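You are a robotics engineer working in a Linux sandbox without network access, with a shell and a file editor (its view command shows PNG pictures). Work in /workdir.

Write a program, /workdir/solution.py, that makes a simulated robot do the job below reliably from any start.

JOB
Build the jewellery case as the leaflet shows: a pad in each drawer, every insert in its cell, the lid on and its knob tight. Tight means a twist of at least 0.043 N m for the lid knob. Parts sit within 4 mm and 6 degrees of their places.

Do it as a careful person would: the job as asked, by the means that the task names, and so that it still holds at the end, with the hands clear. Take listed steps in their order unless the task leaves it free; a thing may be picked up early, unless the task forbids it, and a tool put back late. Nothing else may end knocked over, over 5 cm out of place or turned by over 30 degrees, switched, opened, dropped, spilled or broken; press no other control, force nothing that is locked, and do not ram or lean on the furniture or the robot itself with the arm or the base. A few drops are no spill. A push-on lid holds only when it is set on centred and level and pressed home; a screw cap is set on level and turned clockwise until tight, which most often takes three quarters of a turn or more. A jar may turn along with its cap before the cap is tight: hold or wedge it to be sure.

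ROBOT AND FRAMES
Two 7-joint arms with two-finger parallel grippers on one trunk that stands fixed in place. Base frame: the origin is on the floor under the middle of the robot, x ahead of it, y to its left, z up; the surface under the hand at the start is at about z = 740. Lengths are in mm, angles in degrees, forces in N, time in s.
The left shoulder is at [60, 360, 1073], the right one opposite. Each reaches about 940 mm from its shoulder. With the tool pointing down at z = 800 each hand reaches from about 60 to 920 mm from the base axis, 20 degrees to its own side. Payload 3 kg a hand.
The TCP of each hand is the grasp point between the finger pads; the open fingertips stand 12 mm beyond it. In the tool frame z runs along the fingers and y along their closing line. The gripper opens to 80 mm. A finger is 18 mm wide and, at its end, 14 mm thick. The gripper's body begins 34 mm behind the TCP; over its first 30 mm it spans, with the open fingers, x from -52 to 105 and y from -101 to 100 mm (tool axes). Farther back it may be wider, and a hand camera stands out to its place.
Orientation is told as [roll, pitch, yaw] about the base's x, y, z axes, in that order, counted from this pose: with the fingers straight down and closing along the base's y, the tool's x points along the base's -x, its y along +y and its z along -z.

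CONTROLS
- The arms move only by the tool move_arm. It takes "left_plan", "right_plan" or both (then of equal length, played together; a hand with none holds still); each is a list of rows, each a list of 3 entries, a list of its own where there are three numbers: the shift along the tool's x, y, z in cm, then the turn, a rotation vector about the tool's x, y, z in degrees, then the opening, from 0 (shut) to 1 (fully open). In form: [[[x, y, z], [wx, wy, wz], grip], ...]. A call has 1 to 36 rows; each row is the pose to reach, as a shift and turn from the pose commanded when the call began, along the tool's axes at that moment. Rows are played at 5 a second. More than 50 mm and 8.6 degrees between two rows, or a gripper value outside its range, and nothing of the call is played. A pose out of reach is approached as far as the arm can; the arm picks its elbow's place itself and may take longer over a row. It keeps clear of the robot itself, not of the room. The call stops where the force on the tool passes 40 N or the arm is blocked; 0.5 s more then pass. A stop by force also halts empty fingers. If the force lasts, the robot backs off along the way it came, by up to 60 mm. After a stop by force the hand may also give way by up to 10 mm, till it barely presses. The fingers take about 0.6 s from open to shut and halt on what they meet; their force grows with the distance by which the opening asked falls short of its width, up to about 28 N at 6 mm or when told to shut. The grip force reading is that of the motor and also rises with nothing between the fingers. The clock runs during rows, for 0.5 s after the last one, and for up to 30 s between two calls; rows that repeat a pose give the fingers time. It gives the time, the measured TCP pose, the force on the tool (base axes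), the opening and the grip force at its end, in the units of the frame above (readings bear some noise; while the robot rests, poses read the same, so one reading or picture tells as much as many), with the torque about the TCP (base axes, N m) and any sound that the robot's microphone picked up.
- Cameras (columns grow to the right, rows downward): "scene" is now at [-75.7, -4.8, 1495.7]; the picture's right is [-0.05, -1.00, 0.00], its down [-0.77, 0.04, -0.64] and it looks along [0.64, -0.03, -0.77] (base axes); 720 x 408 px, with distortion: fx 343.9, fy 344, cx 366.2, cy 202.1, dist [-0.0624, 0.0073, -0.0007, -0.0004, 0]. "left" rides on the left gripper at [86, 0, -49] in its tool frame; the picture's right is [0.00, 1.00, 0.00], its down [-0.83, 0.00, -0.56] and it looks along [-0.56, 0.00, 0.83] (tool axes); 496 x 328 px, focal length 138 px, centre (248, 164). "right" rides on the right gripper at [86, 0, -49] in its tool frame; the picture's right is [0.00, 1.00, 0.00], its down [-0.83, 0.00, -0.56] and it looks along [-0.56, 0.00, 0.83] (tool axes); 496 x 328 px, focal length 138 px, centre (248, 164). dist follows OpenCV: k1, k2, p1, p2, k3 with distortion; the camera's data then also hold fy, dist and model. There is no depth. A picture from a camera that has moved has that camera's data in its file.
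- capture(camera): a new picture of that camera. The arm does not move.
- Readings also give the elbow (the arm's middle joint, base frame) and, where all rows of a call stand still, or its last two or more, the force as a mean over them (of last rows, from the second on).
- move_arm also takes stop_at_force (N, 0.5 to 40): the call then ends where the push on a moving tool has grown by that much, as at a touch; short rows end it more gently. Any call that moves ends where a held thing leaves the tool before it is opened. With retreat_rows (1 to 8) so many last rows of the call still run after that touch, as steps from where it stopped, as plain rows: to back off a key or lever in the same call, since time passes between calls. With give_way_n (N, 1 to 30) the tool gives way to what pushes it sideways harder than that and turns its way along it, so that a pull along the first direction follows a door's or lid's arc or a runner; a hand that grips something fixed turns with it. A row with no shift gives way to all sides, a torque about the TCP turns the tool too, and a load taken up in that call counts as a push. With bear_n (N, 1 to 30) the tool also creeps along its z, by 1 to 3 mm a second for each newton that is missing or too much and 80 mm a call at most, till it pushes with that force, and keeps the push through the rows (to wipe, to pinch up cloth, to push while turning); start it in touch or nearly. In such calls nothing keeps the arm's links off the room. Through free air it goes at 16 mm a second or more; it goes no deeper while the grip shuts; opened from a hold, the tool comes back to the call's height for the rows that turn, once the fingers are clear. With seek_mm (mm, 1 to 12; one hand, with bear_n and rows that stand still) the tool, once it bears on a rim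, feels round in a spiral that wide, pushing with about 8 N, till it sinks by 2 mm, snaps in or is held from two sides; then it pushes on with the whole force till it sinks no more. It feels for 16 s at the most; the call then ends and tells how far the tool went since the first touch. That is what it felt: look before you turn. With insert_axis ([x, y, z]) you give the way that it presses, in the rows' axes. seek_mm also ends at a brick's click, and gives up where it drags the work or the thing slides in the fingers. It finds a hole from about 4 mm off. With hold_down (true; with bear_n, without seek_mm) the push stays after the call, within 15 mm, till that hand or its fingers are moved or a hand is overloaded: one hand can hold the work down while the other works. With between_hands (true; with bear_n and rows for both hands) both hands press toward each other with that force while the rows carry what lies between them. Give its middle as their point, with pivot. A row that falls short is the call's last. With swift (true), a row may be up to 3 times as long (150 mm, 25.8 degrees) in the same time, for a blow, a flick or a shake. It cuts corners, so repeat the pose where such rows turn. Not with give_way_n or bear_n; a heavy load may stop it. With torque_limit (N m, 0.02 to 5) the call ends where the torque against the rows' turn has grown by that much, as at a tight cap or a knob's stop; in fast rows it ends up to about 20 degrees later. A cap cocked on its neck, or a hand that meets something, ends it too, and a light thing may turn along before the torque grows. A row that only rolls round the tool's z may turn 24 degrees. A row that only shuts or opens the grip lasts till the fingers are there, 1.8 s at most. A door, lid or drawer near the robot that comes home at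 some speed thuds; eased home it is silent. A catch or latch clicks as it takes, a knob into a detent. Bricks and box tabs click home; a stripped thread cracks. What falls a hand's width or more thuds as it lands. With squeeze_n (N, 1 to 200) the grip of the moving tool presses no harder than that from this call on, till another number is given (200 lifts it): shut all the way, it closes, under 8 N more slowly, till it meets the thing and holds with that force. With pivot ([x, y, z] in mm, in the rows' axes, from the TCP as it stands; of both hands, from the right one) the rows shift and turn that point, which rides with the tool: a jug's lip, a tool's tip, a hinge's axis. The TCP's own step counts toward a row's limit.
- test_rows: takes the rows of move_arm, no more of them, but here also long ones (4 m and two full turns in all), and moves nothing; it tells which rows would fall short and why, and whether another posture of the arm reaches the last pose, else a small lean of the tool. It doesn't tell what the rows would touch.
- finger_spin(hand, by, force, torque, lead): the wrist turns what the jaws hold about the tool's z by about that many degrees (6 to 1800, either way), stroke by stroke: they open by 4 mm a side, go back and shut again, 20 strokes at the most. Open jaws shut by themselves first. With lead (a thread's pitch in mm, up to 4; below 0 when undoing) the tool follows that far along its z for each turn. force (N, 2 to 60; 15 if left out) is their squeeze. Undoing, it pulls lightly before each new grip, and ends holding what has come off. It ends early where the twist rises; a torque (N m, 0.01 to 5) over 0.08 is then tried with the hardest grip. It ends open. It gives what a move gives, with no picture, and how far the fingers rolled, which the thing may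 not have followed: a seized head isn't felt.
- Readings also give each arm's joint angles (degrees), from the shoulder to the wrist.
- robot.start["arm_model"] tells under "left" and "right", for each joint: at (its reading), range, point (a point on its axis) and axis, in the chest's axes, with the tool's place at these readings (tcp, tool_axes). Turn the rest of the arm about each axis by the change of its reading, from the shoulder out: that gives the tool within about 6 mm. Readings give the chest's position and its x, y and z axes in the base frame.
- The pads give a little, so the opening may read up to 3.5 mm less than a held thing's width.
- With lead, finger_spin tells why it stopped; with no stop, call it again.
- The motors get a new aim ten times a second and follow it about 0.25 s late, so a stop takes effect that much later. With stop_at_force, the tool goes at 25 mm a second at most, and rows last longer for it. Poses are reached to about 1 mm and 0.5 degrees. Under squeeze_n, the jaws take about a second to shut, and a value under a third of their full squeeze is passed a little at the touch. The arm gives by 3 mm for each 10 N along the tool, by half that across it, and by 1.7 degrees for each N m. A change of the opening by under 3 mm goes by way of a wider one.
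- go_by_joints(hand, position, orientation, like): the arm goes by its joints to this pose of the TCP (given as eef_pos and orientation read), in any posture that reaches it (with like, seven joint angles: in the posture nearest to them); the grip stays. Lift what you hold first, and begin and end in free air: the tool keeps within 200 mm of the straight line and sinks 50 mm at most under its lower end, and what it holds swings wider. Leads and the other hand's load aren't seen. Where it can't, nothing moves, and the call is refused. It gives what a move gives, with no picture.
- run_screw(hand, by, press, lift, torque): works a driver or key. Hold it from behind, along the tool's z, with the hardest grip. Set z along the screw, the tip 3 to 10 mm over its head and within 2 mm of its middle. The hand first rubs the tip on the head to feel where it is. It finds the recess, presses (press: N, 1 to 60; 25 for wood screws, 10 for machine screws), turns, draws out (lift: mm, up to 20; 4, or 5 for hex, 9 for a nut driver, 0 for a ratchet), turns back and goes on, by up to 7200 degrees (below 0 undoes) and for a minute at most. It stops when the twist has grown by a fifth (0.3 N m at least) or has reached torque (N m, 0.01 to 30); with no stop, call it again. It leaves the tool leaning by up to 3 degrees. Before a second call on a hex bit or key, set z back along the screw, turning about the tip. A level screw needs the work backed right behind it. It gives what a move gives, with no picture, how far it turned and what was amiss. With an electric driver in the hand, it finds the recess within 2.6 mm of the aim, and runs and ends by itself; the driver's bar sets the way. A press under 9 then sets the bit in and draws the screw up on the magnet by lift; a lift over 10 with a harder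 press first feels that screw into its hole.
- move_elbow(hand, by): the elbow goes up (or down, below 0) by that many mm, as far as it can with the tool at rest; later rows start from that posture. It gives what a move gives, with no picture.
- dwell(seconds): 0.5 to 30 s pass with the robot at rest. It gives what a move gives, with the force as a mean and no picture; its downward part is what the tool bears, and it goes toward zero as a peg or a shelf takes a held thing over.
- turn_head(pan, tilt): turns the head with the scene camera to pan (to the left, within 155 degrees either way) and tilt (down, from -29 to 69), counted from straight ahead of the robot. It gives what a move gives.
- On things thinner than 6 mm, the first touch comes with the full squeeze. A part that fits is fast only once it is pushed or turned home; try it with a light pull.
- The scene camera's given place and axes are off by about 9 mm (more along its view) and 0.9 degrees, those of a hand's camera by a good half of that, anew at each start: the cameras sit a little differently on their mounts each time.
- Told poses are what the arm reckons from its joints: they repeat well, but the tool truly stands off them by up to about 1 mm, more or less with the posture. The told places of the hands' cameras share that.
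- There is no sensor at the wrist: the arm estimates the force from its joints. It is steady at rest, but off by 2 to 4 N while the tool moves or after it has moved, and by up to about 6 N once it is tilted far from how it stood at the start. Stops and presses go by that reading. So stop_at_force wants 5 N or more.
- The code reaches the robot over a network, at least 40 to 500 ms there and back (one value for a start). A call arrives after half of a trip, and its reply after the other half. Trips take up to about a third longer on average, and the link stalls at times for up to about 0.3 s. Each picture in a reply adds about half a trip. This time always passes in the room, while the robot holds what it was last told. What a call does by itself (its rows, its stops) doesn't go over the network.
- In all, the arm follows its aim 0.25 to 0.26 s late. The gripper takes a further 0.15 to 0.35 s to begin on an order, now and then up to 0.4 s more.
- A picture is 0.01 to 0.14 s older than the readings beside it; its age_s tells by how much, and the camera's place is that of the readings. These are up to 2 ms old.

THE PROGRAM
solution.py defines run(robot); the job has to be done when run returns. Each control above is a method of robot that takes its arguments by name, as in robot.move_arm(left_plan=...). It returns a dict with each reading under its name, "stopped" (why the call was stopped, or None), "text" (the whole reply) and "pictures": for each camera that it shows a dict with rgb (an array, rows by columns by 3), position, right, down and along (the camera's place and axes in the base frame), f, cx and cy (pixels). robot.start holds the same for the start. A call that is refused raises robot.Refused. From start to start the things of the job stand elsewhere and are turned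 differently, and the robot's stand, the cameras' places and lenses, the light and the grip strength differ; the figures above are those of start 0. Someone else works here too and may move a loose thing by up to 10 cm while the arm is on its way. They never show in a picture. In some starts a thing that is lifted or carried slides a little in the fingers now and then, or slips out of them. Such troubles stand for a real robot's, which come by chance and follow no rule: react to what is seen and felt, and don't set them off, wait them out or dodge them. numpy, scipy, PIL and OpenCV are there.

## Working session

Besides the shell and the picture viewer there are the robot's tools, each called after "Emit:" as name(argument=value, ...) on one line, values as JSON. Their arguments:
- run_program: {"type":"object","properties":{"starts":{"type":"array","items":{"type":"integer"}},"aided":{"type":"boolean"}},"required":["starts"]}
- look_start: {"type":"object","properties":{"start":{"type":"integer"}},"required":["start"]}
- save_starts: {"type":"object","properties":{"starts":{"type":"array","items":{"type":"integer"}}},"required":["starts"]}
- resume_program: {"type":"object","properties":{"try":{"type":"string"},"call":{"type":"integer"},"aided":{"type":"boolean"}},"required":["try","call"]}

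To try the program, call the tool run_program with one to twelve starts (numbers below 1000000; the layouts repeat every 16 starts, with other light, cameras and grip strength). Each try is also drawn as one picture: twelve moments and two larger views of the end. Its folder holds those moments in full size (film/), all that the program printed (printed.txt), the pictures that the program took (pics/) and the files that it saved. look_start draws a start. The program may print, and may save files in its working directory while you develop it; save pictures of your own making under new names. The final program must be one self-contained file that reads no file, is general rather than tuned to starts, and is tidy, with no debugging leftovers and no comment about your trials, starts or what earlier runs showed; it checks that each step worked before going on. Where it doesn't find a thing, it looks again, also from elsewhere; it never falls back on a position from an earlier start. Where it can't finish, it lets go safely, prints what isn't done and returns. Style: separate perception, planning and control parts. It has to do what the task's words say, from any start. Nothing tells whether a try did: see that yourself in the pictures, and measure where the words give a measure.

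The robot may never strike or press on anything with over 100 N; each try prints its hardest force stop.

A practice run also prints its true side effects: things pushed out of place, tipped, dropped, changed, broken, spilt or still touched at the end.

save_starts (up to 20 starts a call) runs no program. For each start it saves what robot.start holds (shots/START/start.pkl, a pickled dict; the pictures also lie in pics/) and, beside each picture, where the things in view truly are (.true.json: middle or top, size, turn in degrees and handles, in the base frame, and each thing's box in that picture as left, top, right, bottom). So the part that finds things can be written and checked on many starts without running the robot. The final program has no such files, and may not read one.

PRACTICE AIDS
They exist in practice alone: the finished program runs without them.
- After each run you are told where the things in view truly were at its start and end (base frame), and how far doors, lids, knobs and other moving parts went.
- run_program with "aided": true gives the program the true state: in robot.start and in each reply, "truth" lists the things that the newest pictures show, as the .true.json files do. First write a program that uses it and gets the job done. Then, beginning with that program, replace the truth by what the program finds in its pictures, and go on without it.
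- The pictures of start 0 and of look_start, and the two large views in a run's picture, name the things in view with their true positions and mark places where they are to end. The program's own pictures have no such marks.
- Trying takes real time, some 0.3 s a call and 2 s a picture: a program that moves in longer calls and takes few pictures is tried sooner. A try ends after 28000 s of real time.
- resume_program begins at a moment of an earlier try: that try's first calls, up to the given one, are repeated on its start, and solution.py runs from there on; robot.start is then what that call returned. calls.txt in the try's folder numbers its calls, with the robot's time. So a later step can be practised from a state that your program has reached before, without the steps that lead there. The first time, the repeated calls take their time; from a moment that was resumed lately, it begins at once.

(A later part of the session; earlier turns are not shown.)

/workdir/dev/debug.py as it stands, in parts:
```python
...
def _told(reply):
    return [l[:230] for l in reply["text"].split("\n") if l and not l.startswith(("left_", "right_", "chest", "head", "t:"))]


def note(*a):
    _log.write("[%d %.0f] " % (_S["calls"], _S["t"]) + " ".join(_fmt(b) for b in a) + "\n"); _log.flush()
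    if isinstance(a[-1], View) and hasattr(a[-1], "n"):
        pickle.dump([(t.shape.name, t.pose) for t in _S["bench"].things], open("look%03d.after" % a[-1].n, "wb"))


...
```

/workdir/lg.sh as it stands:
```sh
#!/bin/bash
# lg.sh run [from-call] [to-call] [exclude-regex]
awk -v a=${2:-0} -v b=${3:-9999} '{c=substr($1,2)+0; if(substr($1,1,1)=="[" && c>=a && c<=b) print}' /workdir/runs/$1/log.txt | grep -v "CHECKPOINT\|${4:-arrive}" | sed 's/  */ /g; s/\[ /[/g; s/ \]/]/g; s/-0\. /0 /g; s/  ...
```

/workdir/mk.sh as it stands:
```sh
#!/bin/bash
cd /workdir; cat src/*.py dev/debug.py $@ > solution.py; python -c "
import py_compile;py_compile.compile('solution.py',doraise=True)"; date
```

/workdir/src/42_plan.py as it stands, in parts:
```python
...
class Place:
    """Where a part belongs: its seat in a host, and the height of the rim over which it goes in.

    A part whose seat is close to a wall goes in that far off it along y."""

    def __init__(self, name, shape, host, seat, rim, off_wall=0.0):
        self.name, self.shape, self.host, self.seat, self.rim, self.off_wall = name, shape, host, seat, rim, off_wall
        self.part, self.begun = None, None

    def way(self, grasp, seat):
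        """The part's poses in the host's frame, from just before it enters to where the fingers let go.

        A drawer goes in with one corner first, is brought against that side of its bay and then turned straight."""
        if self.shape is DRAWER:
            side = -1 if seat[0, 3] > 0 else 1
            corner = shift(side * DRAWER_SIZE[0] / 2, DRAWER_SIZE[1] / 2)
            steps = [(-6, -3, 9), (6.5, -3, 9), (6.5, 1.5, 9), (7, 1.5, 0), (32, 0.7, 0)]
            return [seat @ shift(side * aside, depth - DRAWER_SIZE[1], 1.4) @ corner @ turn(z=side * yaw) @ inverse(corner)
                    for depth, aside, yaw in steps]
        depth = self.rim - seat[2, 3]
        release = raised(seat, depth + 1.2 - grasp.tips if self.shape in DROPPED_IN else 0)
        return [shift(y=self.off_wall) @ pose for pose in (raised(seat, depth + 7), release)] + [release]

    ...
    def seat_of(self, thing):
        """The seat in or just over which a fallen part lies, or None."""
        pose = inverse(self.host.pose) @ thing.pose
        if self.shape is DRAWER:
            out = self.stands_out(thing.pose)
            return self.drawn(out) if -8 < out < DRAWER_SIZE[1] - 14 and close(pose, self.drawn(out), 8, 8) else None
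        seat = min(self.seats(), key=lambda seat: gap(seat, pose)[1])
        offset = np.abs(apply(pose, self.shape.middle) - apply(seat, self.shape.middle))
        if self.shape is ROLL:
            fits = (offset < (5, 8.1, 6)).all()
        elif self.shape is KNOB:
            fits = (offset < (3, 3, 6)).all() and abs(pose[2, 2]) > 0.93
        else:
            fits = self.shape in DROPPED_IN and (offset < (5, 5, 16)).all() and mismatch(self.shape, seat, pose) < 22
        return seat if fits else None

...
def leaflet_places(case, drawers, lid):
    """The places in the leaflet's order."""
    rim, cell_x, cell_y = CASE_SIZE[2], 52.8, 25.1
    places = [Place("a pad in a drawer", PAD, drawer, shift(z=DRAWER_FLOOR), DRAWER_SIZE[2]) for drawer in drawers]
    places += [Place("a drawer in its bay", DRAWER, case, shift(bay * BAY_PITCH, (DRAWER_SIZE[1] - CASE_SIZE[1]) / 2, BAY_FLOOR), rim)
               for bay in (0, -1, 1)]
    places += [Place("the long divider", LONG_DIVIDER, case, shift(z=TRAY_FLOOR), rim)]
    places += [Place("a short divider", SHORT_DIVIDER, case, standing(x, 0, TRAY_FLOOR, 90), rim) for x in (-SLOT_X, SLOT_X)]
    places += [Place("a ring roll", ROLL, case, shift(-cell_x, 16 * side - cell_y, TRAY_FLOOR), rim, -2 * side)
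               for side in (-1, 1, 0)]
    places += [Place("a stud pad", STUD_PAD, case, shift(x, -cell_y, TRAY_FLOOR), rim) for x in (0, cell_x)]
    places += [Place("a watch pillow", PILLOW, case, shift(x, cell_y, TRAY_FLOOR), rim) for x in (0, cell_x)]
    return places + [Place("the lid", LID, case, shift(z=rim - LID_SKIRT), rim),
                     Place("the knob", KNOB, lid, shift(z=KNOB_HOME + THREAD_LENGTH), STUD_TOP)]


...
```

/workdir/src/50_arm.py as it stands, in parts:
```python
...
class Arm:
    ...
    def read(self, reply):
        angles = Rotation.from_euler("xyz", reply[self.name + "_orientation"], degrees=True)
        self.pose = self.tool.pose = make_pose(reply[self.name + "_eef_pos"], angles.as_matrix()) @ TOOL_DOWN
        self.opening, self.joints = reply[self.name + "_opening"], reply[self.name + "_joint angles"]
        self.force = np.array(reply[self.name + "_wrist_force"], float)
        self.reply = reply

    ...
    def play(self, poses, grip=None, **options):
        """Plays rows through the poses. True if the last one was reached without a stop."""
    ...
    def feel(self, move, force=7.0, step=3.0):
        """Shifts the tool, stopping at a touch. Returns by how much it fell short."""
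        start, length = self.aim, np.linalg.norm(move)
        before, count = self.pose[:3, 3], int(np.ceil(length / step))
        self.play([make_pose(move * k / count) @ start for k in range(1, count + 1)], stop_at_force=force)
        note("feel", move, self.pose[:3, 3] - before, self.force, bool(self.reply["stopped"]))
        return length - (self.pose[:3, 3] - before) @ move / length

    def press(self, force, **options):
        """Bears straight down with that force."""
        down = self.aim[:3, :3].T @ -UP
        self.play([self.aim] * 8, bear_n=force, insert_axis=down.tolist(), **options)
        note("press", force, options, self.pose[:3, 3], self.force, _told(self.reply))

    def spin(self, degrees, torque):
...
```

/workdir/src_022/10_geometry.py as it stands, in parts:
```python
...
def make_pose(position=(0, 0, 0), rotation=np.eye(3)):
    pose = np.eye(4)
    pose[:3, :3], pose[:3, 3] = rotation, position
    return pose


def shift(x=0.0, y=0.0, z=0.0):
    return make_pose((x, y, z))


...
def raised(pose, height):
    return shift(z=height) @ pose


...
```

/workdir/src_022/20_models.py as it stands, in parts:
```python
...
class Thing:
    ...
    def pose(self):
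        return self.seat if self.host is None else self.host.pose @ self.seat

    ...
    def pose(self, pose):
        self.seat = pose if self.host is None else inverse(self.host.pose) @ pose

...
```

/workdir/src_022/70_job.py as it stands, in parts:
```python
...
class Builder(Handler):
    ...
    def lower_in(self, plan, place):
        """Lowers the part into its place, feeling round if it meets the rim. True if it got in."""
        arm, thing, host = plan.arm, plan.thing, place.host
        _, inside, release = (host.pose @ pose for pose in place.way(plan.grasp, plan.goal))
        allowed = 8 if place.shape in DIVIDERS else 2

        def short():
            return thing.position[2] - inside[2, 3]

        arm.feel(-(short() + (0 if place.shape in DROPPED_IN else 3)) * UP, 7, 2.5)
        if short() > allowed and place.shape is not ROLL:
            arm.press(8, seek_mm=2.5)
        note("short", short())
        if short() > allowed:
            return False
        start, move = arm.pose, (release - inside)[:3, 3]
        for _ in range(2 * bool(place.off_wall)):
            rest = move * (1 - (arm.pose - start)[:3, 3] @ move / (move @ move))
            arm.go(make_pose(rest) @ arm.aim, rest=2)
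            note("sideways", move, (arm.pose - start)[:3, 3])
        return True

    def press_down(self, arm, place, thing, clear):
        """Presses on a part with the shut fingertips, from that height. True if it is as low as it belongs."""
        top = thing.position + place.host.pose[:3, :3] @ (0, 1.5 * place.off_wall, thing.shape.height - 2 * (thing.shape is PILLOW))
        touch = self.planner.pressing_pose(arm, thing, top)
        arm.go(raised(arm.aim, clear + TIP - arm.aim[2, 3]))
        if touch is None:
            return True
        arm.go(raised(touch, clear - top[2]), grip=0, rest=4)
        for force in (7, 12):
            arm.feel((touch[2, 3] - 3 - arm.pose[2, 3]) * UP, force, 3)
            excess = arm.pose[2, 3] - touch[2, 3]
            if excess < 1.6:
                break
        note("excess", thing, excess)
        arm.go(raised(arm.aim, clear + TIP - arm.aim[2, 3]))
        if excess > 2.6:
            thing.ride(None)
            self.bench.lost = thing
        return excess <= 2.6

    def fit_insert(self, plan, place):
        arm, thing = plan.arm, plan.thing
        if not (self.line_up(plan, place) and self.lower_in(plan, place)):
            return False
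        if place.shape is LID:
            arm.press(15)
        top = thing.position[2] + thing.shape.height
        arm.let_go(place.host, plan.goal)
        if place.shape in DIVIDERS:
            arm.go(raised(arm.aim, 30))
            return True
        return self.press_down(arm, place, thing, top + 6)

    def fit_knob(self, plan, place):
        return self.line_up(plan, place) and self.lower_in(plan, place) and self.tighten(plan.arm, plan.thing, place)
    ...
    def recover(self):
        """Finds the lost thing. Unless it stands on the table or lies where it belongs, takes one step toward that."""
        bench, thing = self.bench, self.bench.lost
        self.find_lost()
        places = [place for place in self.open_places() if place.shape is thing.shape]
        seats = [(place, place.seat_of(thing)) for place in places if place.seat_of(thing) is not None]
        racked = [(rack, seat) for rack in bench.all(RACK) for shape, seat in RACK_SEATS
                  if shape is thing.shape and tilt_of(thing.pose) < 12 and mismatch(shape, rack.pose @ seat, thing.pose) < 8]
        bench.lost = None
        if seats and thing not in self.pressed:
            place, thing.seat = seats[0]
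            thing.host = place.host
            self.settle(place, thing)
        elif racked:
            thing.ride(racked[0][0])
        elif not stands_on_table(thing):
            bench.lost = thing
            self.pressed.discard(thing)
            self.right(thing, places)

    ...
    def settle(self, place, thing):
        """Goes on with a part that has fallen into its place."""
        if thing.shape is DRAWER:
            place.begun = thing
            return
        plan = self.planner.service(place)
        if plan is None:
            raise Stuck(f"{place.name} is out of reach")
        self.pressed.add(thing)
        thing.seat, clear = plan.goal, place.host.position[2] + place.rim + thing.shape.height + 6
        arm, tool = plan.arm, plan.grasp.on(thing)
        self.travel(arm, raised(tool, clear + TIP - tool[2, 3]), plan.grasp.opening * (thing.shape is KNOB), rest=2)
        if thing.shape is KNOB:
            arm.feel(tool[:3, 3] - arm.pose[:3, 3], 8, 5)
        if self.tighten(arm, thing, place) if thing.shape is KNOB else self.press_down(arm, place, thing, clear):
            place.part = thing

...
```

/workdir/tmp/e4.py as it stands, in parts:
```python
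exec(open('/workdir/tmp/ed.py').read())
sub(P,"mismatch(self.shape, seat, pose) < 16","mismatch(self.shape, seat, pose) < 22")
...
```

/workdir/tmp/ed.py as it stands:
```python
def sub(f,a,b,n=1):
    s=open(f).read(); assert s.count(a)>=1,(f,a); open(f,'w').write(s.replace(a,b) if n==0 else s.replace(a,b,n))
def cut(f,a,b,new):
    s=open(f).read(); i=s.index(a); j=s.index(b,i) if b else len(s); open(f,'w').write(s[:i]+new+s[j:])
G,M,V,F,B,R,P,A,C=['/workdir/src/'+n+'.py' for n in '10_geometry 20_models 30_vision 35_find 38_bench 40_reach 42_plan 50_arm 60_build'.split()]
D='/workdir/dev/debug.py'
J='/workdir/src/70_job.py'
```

```bash
cd /workdir && rm -rf src_026 && cp -r src src_026 && cat > tmp/e.py <<'EOF'
exec(open('/workdir/tmp/ed.py').read())
sub(A,'''        """Bears straight down with that force."""
        down = self.aim[:3, :3].T @ -UP
        self.play([self.aim] * 8, bear_n=force, insert_axis=down.tolist(), **options)
        note("press", force, options, self.pose[:3, 3], self.force, _told(self.reply))
''','''        """Bears straight down with that force, and eases off again."""
        down = self.aim[:3, :3].T @ -UP
        self.play([self.aim] * 8, bear_n=force, insert_axis=down.tolist(), **options)
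        note("press", force, options, self.pose[:3, 3], self.force, _told(self.reply))
        if not self.reply["stopped"]:
            self.go(raised(self.aim, 0.4 * force))
            self.aim = self.pose
            note("eased", self.pose[:3, 3], self.force)
''')
sub(P,'''    A part whose seat is close to a wall goes in that far off it along y."""''','''    A part that would topple if it rubbed on the wall at its seat goes in that far off it along y."""''')
sub(P,'''        return [shift(y=self.off_wall) @ pose for pose in (raised(seat, depth + 7), release)] + [release]''',
'''        return [shift(y=self.off_wall) @ pose for pose in (raised(seat, depth + 7), release)]''')
sub(P,'''            fits = (offset < (5, 8.1, 6)).all()''','''            fits = (offset < (5, 9, 17)).all() and abs(pose[0, 0]) > 0.9''')
sub(P,'''    places += [Place("a ring roll", ROLL, case, shift(-cell_x, 16 * side - cell_y, TRAY_FLOOR), rim, -2 * side)
               for side in (-1, 1, 0)]''','''    places += [Place("a ring roll", ROLL, case, shift(-cell_x, y, TRAY_FLOOR), rim, off_wall)
               for y, off_wall in ((-41.7, 2.6), (-8.45, -1.8), (-26, 0))]''')
sub(J,'''        _, inside, release = (host.pose @ pose for pose in place.way(plan.grasp, plan.goal))
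''','''        inside = host.pose @ place.way(plan.grasp, plan.goal)[-1]
''')
cut(J,'''        if short() > allowed:
            return False
        start, move''','''    def press_down''','''        return short() <= allowed

''')
sub(J,'''(0, 1.5 * place.off_wall,''','''(0, 2 * place.off_wall,''')
sub(J,'''    def fit_insert(self, plan, place):
''','''    def nudge(self, plan, place, thing):
        """Pushes the first ring roll against the front wall with the shut fingertips, to leave room for the others."""
        arm, back, slack = plan.arm, place.host.pose[:3, 1], 8.5
        beside, height = make_pose((ROLL.size[1] / 2 + 9 + slack) * back) @ plan.grasp.on(thing), place.rim - TRAY_FLOOR + 6
        arm.go(raised(beside, height), rest=1)
        if arm.feel(-height * UP, 7, 5) < 3:
            arm.feel(-(slack + 0.6) * back, 7, 3)
            arm.go(make_pose(3 * back) @ arm.aim)
        arm.go(raised(arm.aim, height))

    def bed_in(self, plan, place, thing, clear):
        """Finishes with a part that lies in its place. True if it is as low as it belongs."""
        done = self.press_down(plan.arm, place, thing, clear)
        if done and place.off_wall > 0:
            self.nudge(plan, place, thing)
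        return done

    def fit_insert(self, plan, place):
''')
sub(J,'''        return self.press_down(arm, place, thing, top + 6)

    def fit_knob''','''        return self.bed_in(plan, place, thing, top + 6)

    def fit_knob''')
sub(J,'''else self.press_down(arm, place, thing, clear):''','''else self.bed_in(plan, place, thing, clear):''')
sub(J,'''        seats = [(place, place.seat_of(thing)) for place in places if place.seat_of(thing) is not None]
''','''        seats = [(place, place.seat_of(thing)) for place in places if place.seat_of(thing) is not None]
''')
EOF
python tmp/e.py && ./mk.sh && grep -n "press(" src/*.py; ls runs | tail -30
```

```text
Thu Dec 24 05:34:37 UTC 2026
src/50_arm.py:71:            with contextlib.suppress(self.robot.Refused):
src/50_arm.py:110:    def press(self, force, **options):
src/70_job.py:56:            arm.press(8, seek_mm=2.5)
src/70_job.py:102:            arm.press(15)
src/70_job.py:351:            with contextlib.suppress(Setback, Stuck, self.refusal):
src/70_job.py:354:            with contextlib.suppress(Setback, self.refusal):
src/70_job.py:359:            with contextlib.suppress(Setback, self.refusal):
021_start41
021_start42
021_start43
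022_start44
022_start45
022_start46
022_start47
022_start48
022_start49
022_start50
022_start51
022_start52
022_start53
022_start54
022_start55
023_start48
024_start56
024_start57
024_start58
024_start59
024_start60
024_start61
024_start62
024_start63
024_start64
024_start65
024_start66
024_start67
025_start58
026_start58
```

Emit:
run_program(starts=[68,69,70,71], aided=true)

```text
start 68: the program ran to its end; ended at 1148 s after 488 calls; force stops 0; side effects: none; picture: runs/027_start68/film.png
truly, at the start (base frame, mm): jewellery case middle [707.0, -214.0, 774.0], turned -1.0 degrees; small drawer middle [507.0, -23.0, 755.0], turned -89.0 degrees; drawer pad middle [759.0, -14.0, 748.0], turned -172.0 degrees; small drawer middle [651.0, -87.0, 755.0], turned -91.0 degrees; drawer pad middle [635.0, 77.0, 748.0], turned 172.0 degrees; small drawer middle [478.0, 251.0, 755.0], turned -103.0 degrees; drawer pad middle [818.0, 170.0, 748.0], turned -9.0 degrees; long divider middle [633.0, 336.0, 759.0], turned 2.0 degrees; short divider middle [634.0, 304.0, 759.0], turned 2.0 degrees; short divider middle [635.0, 272.0, 759.0], turned 2.0 degrees; ring roll middle [698.0, -606.0, 748.0], turned -132.0 degrees; ring roll middle [693.0, -382.0, 748.0], turned 30.0 degrees; ring roll middle [567.0, -187.0, 748.0], turned 1.0 degrees; watch pillow middle [466.0, -255.0, 753.0], turned -138.0 degrees; stud pad middle [599.0, -404.0, 748.0], turned 49.0 degrees; watch pillow middle [524.0, -132.0, 753.0], turned 89.0 degrees
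truly, at the end (base frame, mm): jewellery case middle [578.0, 122.0, 774.0], turned 106.0 degrees; small drawer middle [646.0, -71.0, 755.0], turned 90.0 degrees; drawer pad middle [641.0, -71.0, 750.0], turned -90.0 degrees; small drawer middle [601.0, 71.0, 759.0], turned 106.0 degrees; small drawer middle [586.0, 124.0, 759.0], turned 106.0 degrees; long divider middle [633.0, 336.0, 759.0], turned 2.0 degrees; short divider middle [634.0, 304.0, 759.0], turned 2.0 degrees; short divider middle [635.0, 272.0, 759.0], turned 2.0 degrees; ring roll middle [698.0, -606.0, 748.0], turned -132.0 degrees; ring roll middle [693.0, -382.0, 748.0], turned 30.0 degrees; ring roll middle [567.0, -187.0, 748.0], turned 1.0 degrees; watch pillow middle [466.0, -255.0, 753.0], turned -138.0 degrees; stud pad middle [599.0, -404.0, 748.0], turned 49.0 degrees; watch pillow middle [524.0, -132.0, 753.0], turned 89.0 degrees; stud pad middle [452.0, -124.0, 748.0], turned 110.0 degrees; window lid middle [857.0, -509.0, 750.0], turned -177.0 degrees
<run_path>.Stuck: a drawer in its bay doesn't go in

start 69: the program ran to its end; ended at 792 s after 393 calls; force stops 47, the hardest at 58 N; side effects: none; picture: runs/027_start69/film.png
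truly, at the start (base frame, mm): jewellery case middle [768.0, 106.0, 774.0], turned 85.0 degrees; small drawer middle [622.0, 205.0, 755.0], turned 72.0 degrees; drawer pad middle [699.0, 403.0, 748.0], turned 44.0 degrees; small drawer middle [493.0, 295.0, 755.0], turned -92.0 degrees; drawer pad middle [754.0, 275.0, 748.0], turned 133.0 degrees; small drawer middle [533.0, 371.0, 755.0], turned -86.0 degrees; drawer pad middle [598.0, 50.0, 748.0], turned 111.0 degrees; long divider middle [520.0, 527.0, 759.0], turned 9.0 degrees; short divider middle [525.0, 496.0, 759.0], turned 9.0 degrees; short divider middle [530.0, 464.0, 759.0], turned 9.0 degrees; ring roll middle [518.0, -250.0, 748.0], turned 162.0 degrees; ring roll middle [804.0, -367.0, 748.0], turned 136.0 degrees; ring roll middle [553.0, -70.0, 748.0], turned -113.0 degrees; watch pillow middle [463.0, 112.0, 753.0], turned 49.0 degrees; stud pad middle [481.0, -96.0, 748.0], turned -39.0 degrees; watch pillow middle [491.0, -176.0, 753.0], turned -168.0 degrees
truly, at the end (base frame, mm): jewellery case middle [595.0, 394.0, 774.0], turned -61.0 degrees; small drawer middle [588.0, 391.0, 759.0], turned -61.0 degrees; small drawer middle [561.0, 439.0, 759.0], turned -61.0 degrees; small drawer middle [615.0, 342.0, 759.0], turned -61.0 degrees; long divider middle [610.0, 402.0, 795.0], turned -78.0 degrees; short divider middle [584.0, 416.0, 807.0], turned 26.0 degrees; short divider middle [461.0, 510.0, 759.0], turned 22.0 degrees; ring roll middle [518.0, -250.0, 748.0], turned 162.0 degrees; ring roll middle [804.0, -367.0, 748.0], turned 136.0 degrees; ring roll middle [553.0, -70.0, 748.0], turned -113.0 degrees; watch pillow middle [463.0, 112.0, 753.0], turned 49.0 degrees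; stud pad middle [481.0, -96.0, 748.0], turned -39.0 degrees; watch pillow middle [491.0, -176.0, 753.0], turned -168.0 degrees; stud pad middle [550.0, -365.0, 748.0], turned -95.0 degrees; window lid middle [744.0, -194.0, 750.0], turned 61.0 degrees; lid knob middle [492.0, -306.0, 751.0], turned -125.0 degrees
<run_path>.Stuck: a short divider doesn't go in

start 70: the program ran to its end; ended at 1115 s after 527 calls; force stops 2, the hardest at 40 N; side effects: none; picture: runs/027_start70/film.png
truly, at the start (base frame, mm): jewellery case middle [446.0, -12.0, 774.0], turned 106.0 degrees; small drawer middle [431.0, 162.0, 755.0], turned -113.0 degrees; drawer pad middle [711.0, 87.0, 748.0], turned -172.0 degrees; small drawer middle [488.0, 281.0, 755.0], turned -129.0 degrees; drawer pad middle [606.0, -8.0, 748.0], turned -26.0 degrees; small drawer middle [364.0, 307.0, 755.0], turned -179.0 degrees; drawer pad middle [617.0, 228.0, 748.0], turned 35.0 degrees; long divider middle [477.0, 461.0, 759.0], turned 4.0 degrees; short divider middle [479.0, 429.0, 759.0], turned 4.0 degrees; short divider middle [482.0, 397.0, 759.0], turned 4.0 degrees; ring roll middle [393.0, -412.0, 748.0], turned 84.0 degrees; ring roll middle [639.0, -435.0, 748.0], turned -37.0 degrees; ring roll middle [342.0, -295.0, 748.0], turned -150.0 degrees; watch pillow middle [464.0, -214.0, 753.0], turned -133.0 degrees; stud pad middle [704.0, -14.0, 748.0], turned 80.0 degrees; watch pillow middle [377.0, -211.0, 753.0], turned 128.0 degrees
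truly, at the end (base frame, mm): jewellery case middle [401.0, -83.0, 774.0], turned 169.0 degrees; small drawer middle [402.0, -77.0, 759.0], turned 169.0 degrees; small drawer middle [456.0, -87.0, 759.0], turned 169.0 degrees; small drawer middle [347.0, -66.0, 759.0], turned 169.0 degrees; long divider middle [401.0, -83.0, 793.0], turned 169.0 degrees; short divider middle [427.0, -88.0, 793.0], turned -101.0 degrees; short divider middle [375.0, -78.0, 793.0], turned -101.0 degrees; ring roll middle [454.0, -84.0, 787.0], turned 169.0 degrees; ring roll middle [458.0, -69.0, 787.0], turned -11.0 degrees; ring roll middle [460.0, -52.0, 787.0], turned -11.0 degrees; watch pillow middle [396.0, -108.0, 792.0], turned 169.0 degrees; stud pad middle [354.0, -49.0, 787.0], turned 170.0 degrees; watch pillow middle [345.0, -98.0, 792.0], turned 169.0 degrees; stud pad middle [405.0, -59.0, 787.0], turned 169.0 degrees; window lid middle [401.0, -83.0, 809.0], turned -10.0 degrees; lid knob middle [401.0, -83.0, 824.0], turned 8.0 degrees

start 71: the program ran to its end; ended at 1396 s after 688 calls; force stops 60, the hardest at 67 N; side effects: none; picture: runs/027_start71/film.png
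truly, at the start (base frame, mm): jewellery case middle [664.0, -50.0, 774.0], turned -179.0 degrees; small drawer middle [666.0, 68.0, 755.0], turned 94.0 degrees; drawer pad middle [821.0, -60.0, 748.0], turned 54.0 degrees; small drawer middle [564.0, 209.0, 755.0], turned 172.0 degrees; drawer pad middle [814.0, 110.0, 748.0], turned -167.0 degrees; small drawer middle [691.0, 220.0, 755.0], turned 0.0 degrees; drawer pad middle [854.0, 298.0, 748.0], turned -124.0 degrees; long divider middle [695.0, 411.0, 759.0], turned 27.0 degrees; short divider middle [710.0, 383.0, 759.0], turned 27.0 degrees; short divider middle [725.0, 354.0, 759.0], turned 27.0 degrees; ring roll middle [583.0, -483.0, 748.0], turned -69.0 degrees; ring roll middle [648.0, -146.0, 748.0], turned 92.0 degrees; ring roll middle [674.0, -444.0, 748.0], turned -29.0 degrees; watch pillow middle [560.0, -258.0, 753.0], turned 107.0 degrees; stud pad middle [594.0, -170.0, 748.0], turned 97.0 degrees; watch pillow middle [567.0, -389.0, 753.0], turned -97.0 degrees
truly, at the end (base frame, mm): jewellery case middle [709.0, -115.0, 774.0], turned 38.0 degrees; small drawer middle [713.0, -121.0, 759.0], turned 38.0 degrees; small drawer middle [757.0, -86.0, 759.0], turned 38.0 degrees; small drawer middle [670.0, -156.0, 759.0], turned 38.0 degrees; long divider middle [709.0, -114.0, 793.0], turned 38.0 degrees; short divider middle [688.0, -131.0, 793.0], turned -52.0 degrees; short divider middle [730.0, -98.0, 793.0], turned -52.0 degrees; ring roll middle [683.0, -166.0, 787.0], turned -142.0 degrees; ring roll middle [692.0, -178.0, 787.0], turned 38.0 degrees; ring roll middle [674.0, -154.0, 787.0], turned 38.0 degrees; watch pillow middle [694.0, -95.0, 792.0], turned 38.0 degrees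; stud pad middle [725.0, -133.0, 787.0], turned 38.0 degrees; watch pillow middle [735.0, -62.0, 792.0], turned 38.0 degrees; stud pad middle [766.0, -101.0, 787.0], turned 38.0 degrees; window lid middle [709.0, -115.0, 809.0], turned 38.0 degrees; lid knob middle [709.0, -115.0, 827.0], turned 65.0 degrees
<run_path>.Stuck: the knob doesn't go in
```

```bash
cd /workdir && ./sm.sh 027; ./lg.sh 027_start68 200 330 "JOINTS\|arrive\|measure\|standing" | head -120
```

```text
== 027_start68 42 grips
 <27 pick failed> <487 EXC Traceback (most recent call last):>
== 027_start69 20 grips
 <30 STOPPED stopped in row 12 (right hand): >
 31 REAL drawer pad: <308 travel failed (14.78,0.87) (13.20,38.80,> turn <337 STOPPED stopped in row 12 (left hand): t> <337 travel failed (55.22,101.52) (3.70,45.00> <338 STOPPED stopped in row 16 (left hand): t> <338 travel failed (23.46,25.95) (1.30,46.20,> <338 SETBACK the left arm didn't get there> <339 travel failed (12.80,2.11) (-0.20,49.60,> <340 STOPPED stopped in row 4 (left hand): th> <340 travel failed (1
== 027_start70 30 grips
 <235 STOPPED stopped in row 8 (left hand): it> <473 pick failed> <494 STOPPED stopped in row 5 (right hand): t>
== 027_start71 37 grips
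 <43 SETBACK something is in the case's way> <234 SETBACK the case has moved> <250 SETBACK the case has moved> <306 SETBACK the case has moved> <316 SETBACK the case has moved> <339 pick failed> <543 STOPPED stopped in row 30 (right hand): >
 544 REAL watch pillow: <626 STOPPED stopped in row 14 (right hand): > <626 travel failed (64.57,6.06) (28.50,37.00,> <627 STOPPED stopped in row 6 (right hand): t> <627 travel failed (64.41,5.35) (28.00,37.00,> <627 SETBACK the right arm didn't get there> <628 STOPPED stopped in row 6 (right hand): t> <628 travel failed (64.31,24.64) (26.10,37.40> <629 STOPPED stopped in row 6 (right hand): t> <629 travel failed (64
201 out 77.00
203 feel [-0.62 -0.99 -16.76] [0.2 -1.1 -16.9] [-0.3 -0.5 2.1] False
204 grip drawer 49.30 50.40 8.00
205 drawer in [-54.33 -34.46 3.18] [0. -1.6 0.4] None
209 out 31.50
211 feel [0 0 -15.] [0. -0.3 -15.3] [0.8 -0.6 1.8] False
212 feel [-41.78 -12.11 0.] [-40.7 -12.5 0.] [2.2 -0.7 2.2] False
215 out 1.00
215 fill a drawer in its bay (2.52,left,[512.68 -22.69 740.])
220 feel [-0.76 -0.95 -25.] [-1.1 -1.1 -25.] [-0.1 -0.5 1.2] False
221 grip drawer 49.30 50.40 6.70
224 feel [0 0 -12.3] [0.5 0.5 -11.6] [0.5 0.5 4.] False
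226 fill a drawer in its bay None
226 aside drawer (6.52,left,[640. -70.])
230 feel [-0.58 -1.04 -27.18] [0.2 -0.9 -27.6] [-0.9 -0.4 0.] False
231 grip drawer 49.30 50.40 8.00
233 feel [0 0 -12.3] [0.1 0 -9.8] [-1.5 0.5 5.9] False
235 fill a drawer in its bay (2.55,left,[640. -70. 740.])
239 feel [-0.26 -1.62 -26.18] [0.2 -2.4 -26.6] [-0.3 -1.2 2.1] False
240 grip drawer 49.30 50.40 7.60
242 feel [0 0 -12.3] [0.5 -0.3 -11.7] [1. -0.9 3.4] False
244 fill a drawer in its bay None
244 aside drawer (6.52,left,[640. -70.])
248 feel [-0.21 -1.1 -26.28] [0.5 -0.9 -25.7] [1. -0.8 1.9] False
249 grip drawer 49.30 50.40 8.20
251 feel [0 0 -12.3] [0.4 0 -10.5] [-0.4 -1.1 4.3] False
253 fill a drawer in its bay (2.55,left,[640. -70. 740.])
257 feel [-0.86 -0.87 -25.88] [-1.1 -0.7 -25.5] [-0.2 -0.8 2.5] False
258 grip drawer 49.30 50.40 8.60
260 feel [0 0 -12.3] [0.3 -1.1 -10.9] [-1.5 -0.6 3.8] False
262 fill a drawer in its bay None
262 aside drawer (6.52,left,[640. -70.])
266 feel [-0.91 -0.74 -26.58] [-0.8 -0.6 -26.4] [-0.4 0.6 0.7] False
267 grip drawer 49.30 50.40 8.70
269 feel [0 0 -12.3] [0.1 -0.1 -10.4] [-0.3 -0.7 3.9] False
271 fill a drawer in its bay (2.55,left,[640. -70. 740.])
275 feel [-0.99 -0.99 -25.48] [-1.1 -0.7 -25.4] [-0.5 -1.4 2.5] False
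276 grip drawer 49.30 50.40 8.50
278 feel [0 0 -12.3] [0.6 -0.6 -11.4] [0.1 -0.9 4.7] False
280 fill a drawer in its bay None
280 aside drawer (6.52,left,[640. -70.])
284 feel [-0.48 -0.8 -26.48] [0. -0.6 -26.3] [0.2 -0.7 2.] False
285 grip drawer 49.30 50.40 8.20
287 feel [0 0 -12.3] [-0.3 0 -9.8] [0.2 0 2.] True
289 fill a drawer in its bay (2.55,left,[640. -70. 740.])
293 feel [-0.04 0.18 -27.08] [0.4 0.4 -26.4] [-0.6 -1.9 0.7] False
294 grip drawer 49.30 50.40 8.50
296 feel [0 0 -12.3] [0.1 -0.3 -12.4] [0. -0.8 2.2] False
298 fill a drawer in its bay None
298 aside drawer (6.52,left,[640. -70.])
302 feel [-0.55 0.38 -27.98] [-0.5 0.4 -28.2] [-0.2 -0.7 2.5] False
303 grip drawer 49.30 50.40 8.20
305 feel [0 0 -12.3] [-0.1 0.2 -11.9] [-0.4 -0.6 3.3] False
307 fill a drawer in its bay (2.55,left,[640. -70. 740.])
311 feel [0.24 -0.22 -27.48] [0.2 -0.5 -27.4] [-0.5 -0.8 1.1] False
312 grip drawer 49.30 50.40 8.30
314 feel [0 0 -12.3] [0. 0.2 -12.] [0.2 -1.1 3.3] False
316 fill a drawer in its bay None
316 aside drawer (6.52,left,[640. -70.])
320 feel [-0.05 0.73 -27.48] [0.3 0.8 -27.5] [-0.3 -1.4 2.4] False
321 grip drawer 49.30 50.40 7.80
323 feel [0 0 -12.3] [0.1 0.1 -11.5] [-0.9 -0.9 1.5] False
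325 fill a drawer in its bay (2.55,left,[640. -70. 740.])
329 feel [0.4 0.44 -27.28] [0.9 0 -27.4] [-1.3 -0.8 3.8] False
330 grip drawer 49.30 50.40 7.70
```

```bash
cd /workdir && W=200 ./lg.sh 027_start69 230 320 "JOINTS" | head -100
```

```text
230 grip drawer 49.30 50.40 7.30
232 arrive [0.76 0.96 0.37]
233 arrive [0.42 0.24 0.42]
234 arrive [0.56 0.3 0.56]
235 arrive [0.51 0.51 0.32]
236 arrive [0.33 0.36 0.44]
237 drawer in [54.76 -76.09 4.29] [0.9 1. -0.9] None
241 standing case 0.90 [-0.69 -0.19 0 0 0 -0.39] v47
241 out 76.00
243 feel [0.17 -0.5 -18.06] [0.3 -0.7 -17.9] [0.8 0.4 -2.4] False
244 grip drawer 49.30 50.40 7.30
245 drawer in [55.96 -33.35 3.64] [1. -1. -0.3] None
249 standing case 0.90 [-0.08 0.18 0 0 0 0.01] v48
249 out 29.50
251 feel [0 0 -15.] [-0.3 -0.1 -14.8] [-0.9 0.4 -1.2] False
252 feel [-10.6 -40.12 0.] [-10.6 -39.8 -0.1] [1. 2.8 -1.4] False
255 standing case 0.90 [0.23 0.02 0 0 0 0.08] v49
255 out -1.00
255 fill the long divider (0.00,left,[521.25 526.18 745.])
257 standing case 0.90 [-0.32 -0.24 0 0 0 0.39] v50
260 measure rack 0.95 [-0.2 0.77 0 0 0 0.06] v51
260 measure long divider 0.94 [0. -0.2 0 0.02 0 0.03] v51
262 feel [-1.16 -0.9 -22.7] [-1. -0.3 -22.8] [-0.4 0.5 0.3] False
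263 grip long divider 1.90 2.40 23.20
266 TRUE long divider tool-axes [-0.96 -0.52 0.4] yaw 0.30 tilt 0
266 measure long divider 1.00 [0.01 0 6.2 0 -1.86 -0.] v52
266 measure case 0.97 [-0.19 -0.21 0 0 0 -0.06] v52
267 arrive [0.77 1.15 1.]
268 arrive [0.59 0.39 0.35]
269 arrive [0.95 0.3 0.64]
270 arrive [0.23 0.64 0.21]
271 arrive [0.2 0.65 0.68]
272 feel [0 0 -39.41] [-0.7 -0.3 -24.9] [-0.6 1.8 -1.7] True
273 press 8 {'seek_mm': 2.5} [628. 22.8 816.8] [-2.7 -1.6 7.2] (left joints allow a turn about the tool's z of: [70.0, -310.0],the left tool went since the first touch: [-0.1, 3.3, -3.8])
274 eased [628.3 23.8 816.8] [-0.2 -2.7 2.3]
274 short 7.51
276 fill a short divider (0.00,left,[525.88 495.29 745.])
278 standing case 0.87 [0.99 -3.17 0 0 0 0.87] v53
280 measure rack 0.98 [-0.06 -0.09 0 0 0 -0.09] v54
280 measure short divider 0.67 [-0.01 -0.05 0 0.01 0 0.05] v54
282 feel [0.16 -0.85 -21.2] [0.6 -1.2 -21.4] [0.2 1.4 -2.7] False
283 grip short divider 1.90 2.40 23.20
286 TRUE short divider tool-axes [0.14 -0.53 0.] yaw 0.50 tilt 0
286 measure short divider 0.00 [0 0 0 0 -0.14 -0.] v55
286 measure case 0.00 [-2.18 -0.01 0 0 0 0.25] v55
288 TRUE short divider tool-axes [0.3 -0.25 0.4] yaw -0.50 tilt 0
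288 standing case 0.89 [-3.93 14.97 0 0 0 -3.89] v56
290 feel [0 0 -25.3] [0.2 -0.8 -24.2] [-1.4 0.6 1.1] False
292 fill a short divider (0.00,left,[685. 155. 740.])
294 standing case 0.91 [-0.08 0.1 0 0 0 0.05] v57
296 standing short divider 0.90 [-0.01 0.43 0 0 0 0.14] v58
298 feel [-0.77 -0.88 -20.4] [-0.3 -1. -20.2] [0. 0.2 -1.6] False
299 grip short divider 1.90 2.40 22.70
301 TRUE short divider tool-axes [0.34 -0.58 0.14] yaw 0.10 tilt 0
301 measure short divider 0.00 [0 0 0 0 -0.13 -0.] v59
301 measure case 0.82 [-0.15 -0.26 0 0 0 0.09] v59
302 arrive [1.44 0.66 0.92]
303 arrive [0.28 0.44 0.67]
304 arrive [0.28 0.24 0.27]
305 feel [0 0 -40.] [-0.2 -0.2 -15.9] [1.7 -0.7 -0.7] True
306 press 8 {'seek_mm': 2.5} [658.2 17.4 812.] [3.5 -4.1 6.5] (left joints allow a turn about the tool's z of: [160.0, -220.0],the left tool went since the first touch: [-3.1, -1.6, -5.6])
307 eased [657.6 17.9 812.] [-0.6 -1.6 2.8]
307 short 8.60
308 travel failed (14.78,0.87) (13.20,38.80,4.10,104.40,-4.00,36.70,-41.20) (left joints allow a turn about the tool's z of: [200.0, -190.0])
310 feel [0 0 -25.3] [1.1 0.7 0.2] [0.3 0.3 0.3] True
```

```bash
cd /workdir && cat tmp/ov.py tmp/rw.py dev/lib.py; python tmp/ov.py 2 027_start69:52 027_start69:53 027_start69:55 027_start69:56
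```

```text
exec(open('/workdir/dev/lib.py').read())
# ov.py cols run:n[:names] ...
ims=[]
for a in sys.argv[2:]:
    run,n,*names=a.split(':')
    v,th=look(run,int(n),os.path.exists(f'/workdir/runs/{run}/look{int(n):03d}.after'))
    if names:
        near=[t for t in th if np.linalg.norm(t.position[:2]-v.tool[:2,3])<200]
        sel=[min([t for t in th if t.shape.name.startswith(k.replace('_',' ').rstrip('.')) and (not k.endswith('.') or t.shape.name==k[:-1])],key=lambda t:np.linalg.norm(t.position-v.tool[:3,3])) for k in names[0].split(',')]
        ims.append(overlay(v,sel,near,2,False)[:560,96:896] if not os.environ.get("Z") else overlay(v,sel,near,5,True))
    else: ims.append(raw(v,2)[:560,96:896])
c=int(sys.argv[1]); w=min(800,1920//c); sheet(ims,'/workdir/tmp/o.png',c,w,int(w*.7))
exec(open('/workdir/dev/lib.py').read())
ims=[]
for a in sys.argv[2:]:
    run,n=a.split(':'); v,th=look(run,int(n)); im=raw(v,2)[:560,96:896].copy(); cv2.putText(im,a,(5,25),0,0.8,(0,255,255),2); ims.append(im)
c=int(sys.argv[1]); w=min(800,1920//c); sheet(ims,'/workdir/tmp/o.png',c,w,int(w*.7))
import sys,time,glob,json,pickle,os
for f in sorted(glob.glob('/workdir/src/*.py')): exec(compile(open(f).read(),f,'exec'))
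exec(open('/workdir/dev/vis.py').read())
def rd(r,n):
    return make_pose(r[n+'_eef_pos'],Rotation.from_euler('xyz',r[n+'_orientation'],degrees=True).as_matrix())@TOOL_DOWN
def survey(s,run='006'):
    d=pickle.load(open(glob.glob(f'/workdir/runs/{run}*_start{s}/survey.pkl')[0],'rb')); st=d['start']
    cams={n:Camera(st['pictures'][n],rd(st,n)) for n in('left','right')}
    vs=[]
    for v in sorted(d['views'],key=lambda v:abs(tool_yaw(v['pose']))+abs(v['pose'][1,3])/100):
        w=View(v['pic'],cams[v['arm']],v['pose'],v['op'],Bench()); w.raw=v; vs.append(w)
    return vs,cams,st
def truth(s):
    return json.load(open(glob.glob(f'/workdir/shots/{s%16}/pics/*scene.true.json')[0]))['things']
SH={x.name:x for x in(CASE,LID,KNOB,FULL_RACK,DRAWER,PAD,ROLL,STUD_PAD,PILLOW,RACK,LONG_DIVIDER,SHORT_DIVIDER)}
def solved(s):
    vs,cams,st=survey(s); a,b=pickle.load(open(f'/workdir/tmp/found{s}.pkl','rb'))
    for n in cams: cams[n].mount=b[n]
    return vs,cams,st,[Thing(SH[n],p) for n,p in a]
def g8(a,lo=0,hi=1): return cv2.cvtColor((soft(a,lo,hi)*255).astype(np.uint8)[::-1,::-1].copy(),cv2.COLOR_GRAY2BGR)
def note(*a): pass
class FakeArm:
    def __init__(s,st,n): s.name=n; s.reach=Reach(st,n)
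def bench(s):
    a,g,st=pickle.load(open(f'/workdir/tmp/bench{s}.pkl','rb')); th=[Thing(SH[n],p) for n,p,h in a]
    for t,(n,p,h) in zip(th,a): t.host=None if h is None else th[h]
    G=Ground.__new__(Ground); G.__dict__=g
    return Bench(th,G),st
def look(run,n,after=False):
    d=pickle.load(open(f'/workdir/runs/{run}/look{n:03d}.pkl','rb'))
    c=Camera.__new__(Camera); c.__dict__=d['cam']
    th=pickle.load(open(f'/workdir/runs/{run}/look{n:03d}.after','rb')) if after else d['things']
    th=[Thing(SH[a],p) for a,p in th]; tool=Thing(hand_shape(80),d['pose'])
    for k,h in enumerate(d.get('hosts',())):
        if h is not None: th[k].ride(tool if h<0 else th[h])
    b=Bench(th,ground(run)); v=View(d['pic'],c,d['pose'],d['op'],b); v.raw=d; v.bench=b
    return v,th
def raw(v,sc=1): return cv2.resize(np.asarray(v.raw['pic']['rgb'])[:,:,2::-1].copy(),None,fx=sc,fy=sc,interpolation=cv2.INTER_CUBIC)
def survey2(run,n=10):
    "fresh (uncalibrated) survey views of a run"
    cams={}; vs=[]
    for k in range(n):
        d=pickle.load(open(f'/workdir/runs/{run}/look{k:03d}.pkl','rb'))
        if d['arm'] not in cams:
            c=Camera.__new__(Camera); c.told_mount=c.mount=d['cam']['told_mount']; c.table_colour=None; cams[d['arm']]=c
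        v=View(d['pic'],cams[d['arm']],d['pose'],d['op'],Bench()); v.raw=d; vs.append(v)
    return vs,cams

class _U(pickle.Unpickler):
    def persistent_load(self,i): return None if i=='robot' else globals()[i[6:]] if i.startswith('class ') else SH[i]
def state(run,call=None):
    fs=sorted(glob.glob(f'/workdir/runs/{run}/state*.pkl'),key=lambda f:int(f.split('state')[1][:-4]))
    b=_U(open(fs[0] if call is None else f'/workdir/runs/{run}/state{call}.pkl','rb')).load()[0]; b.bench.__dict__.setdefault('misses',collections.Counter()); return b
_G={}
def ground(run):
    if run not in _G:
        try: _G[run]=state(run).bench.ground
        except Exception: _G[run]=None
    return _G[run]
def _told(r): return ''
def checkpoint(b): pass
```

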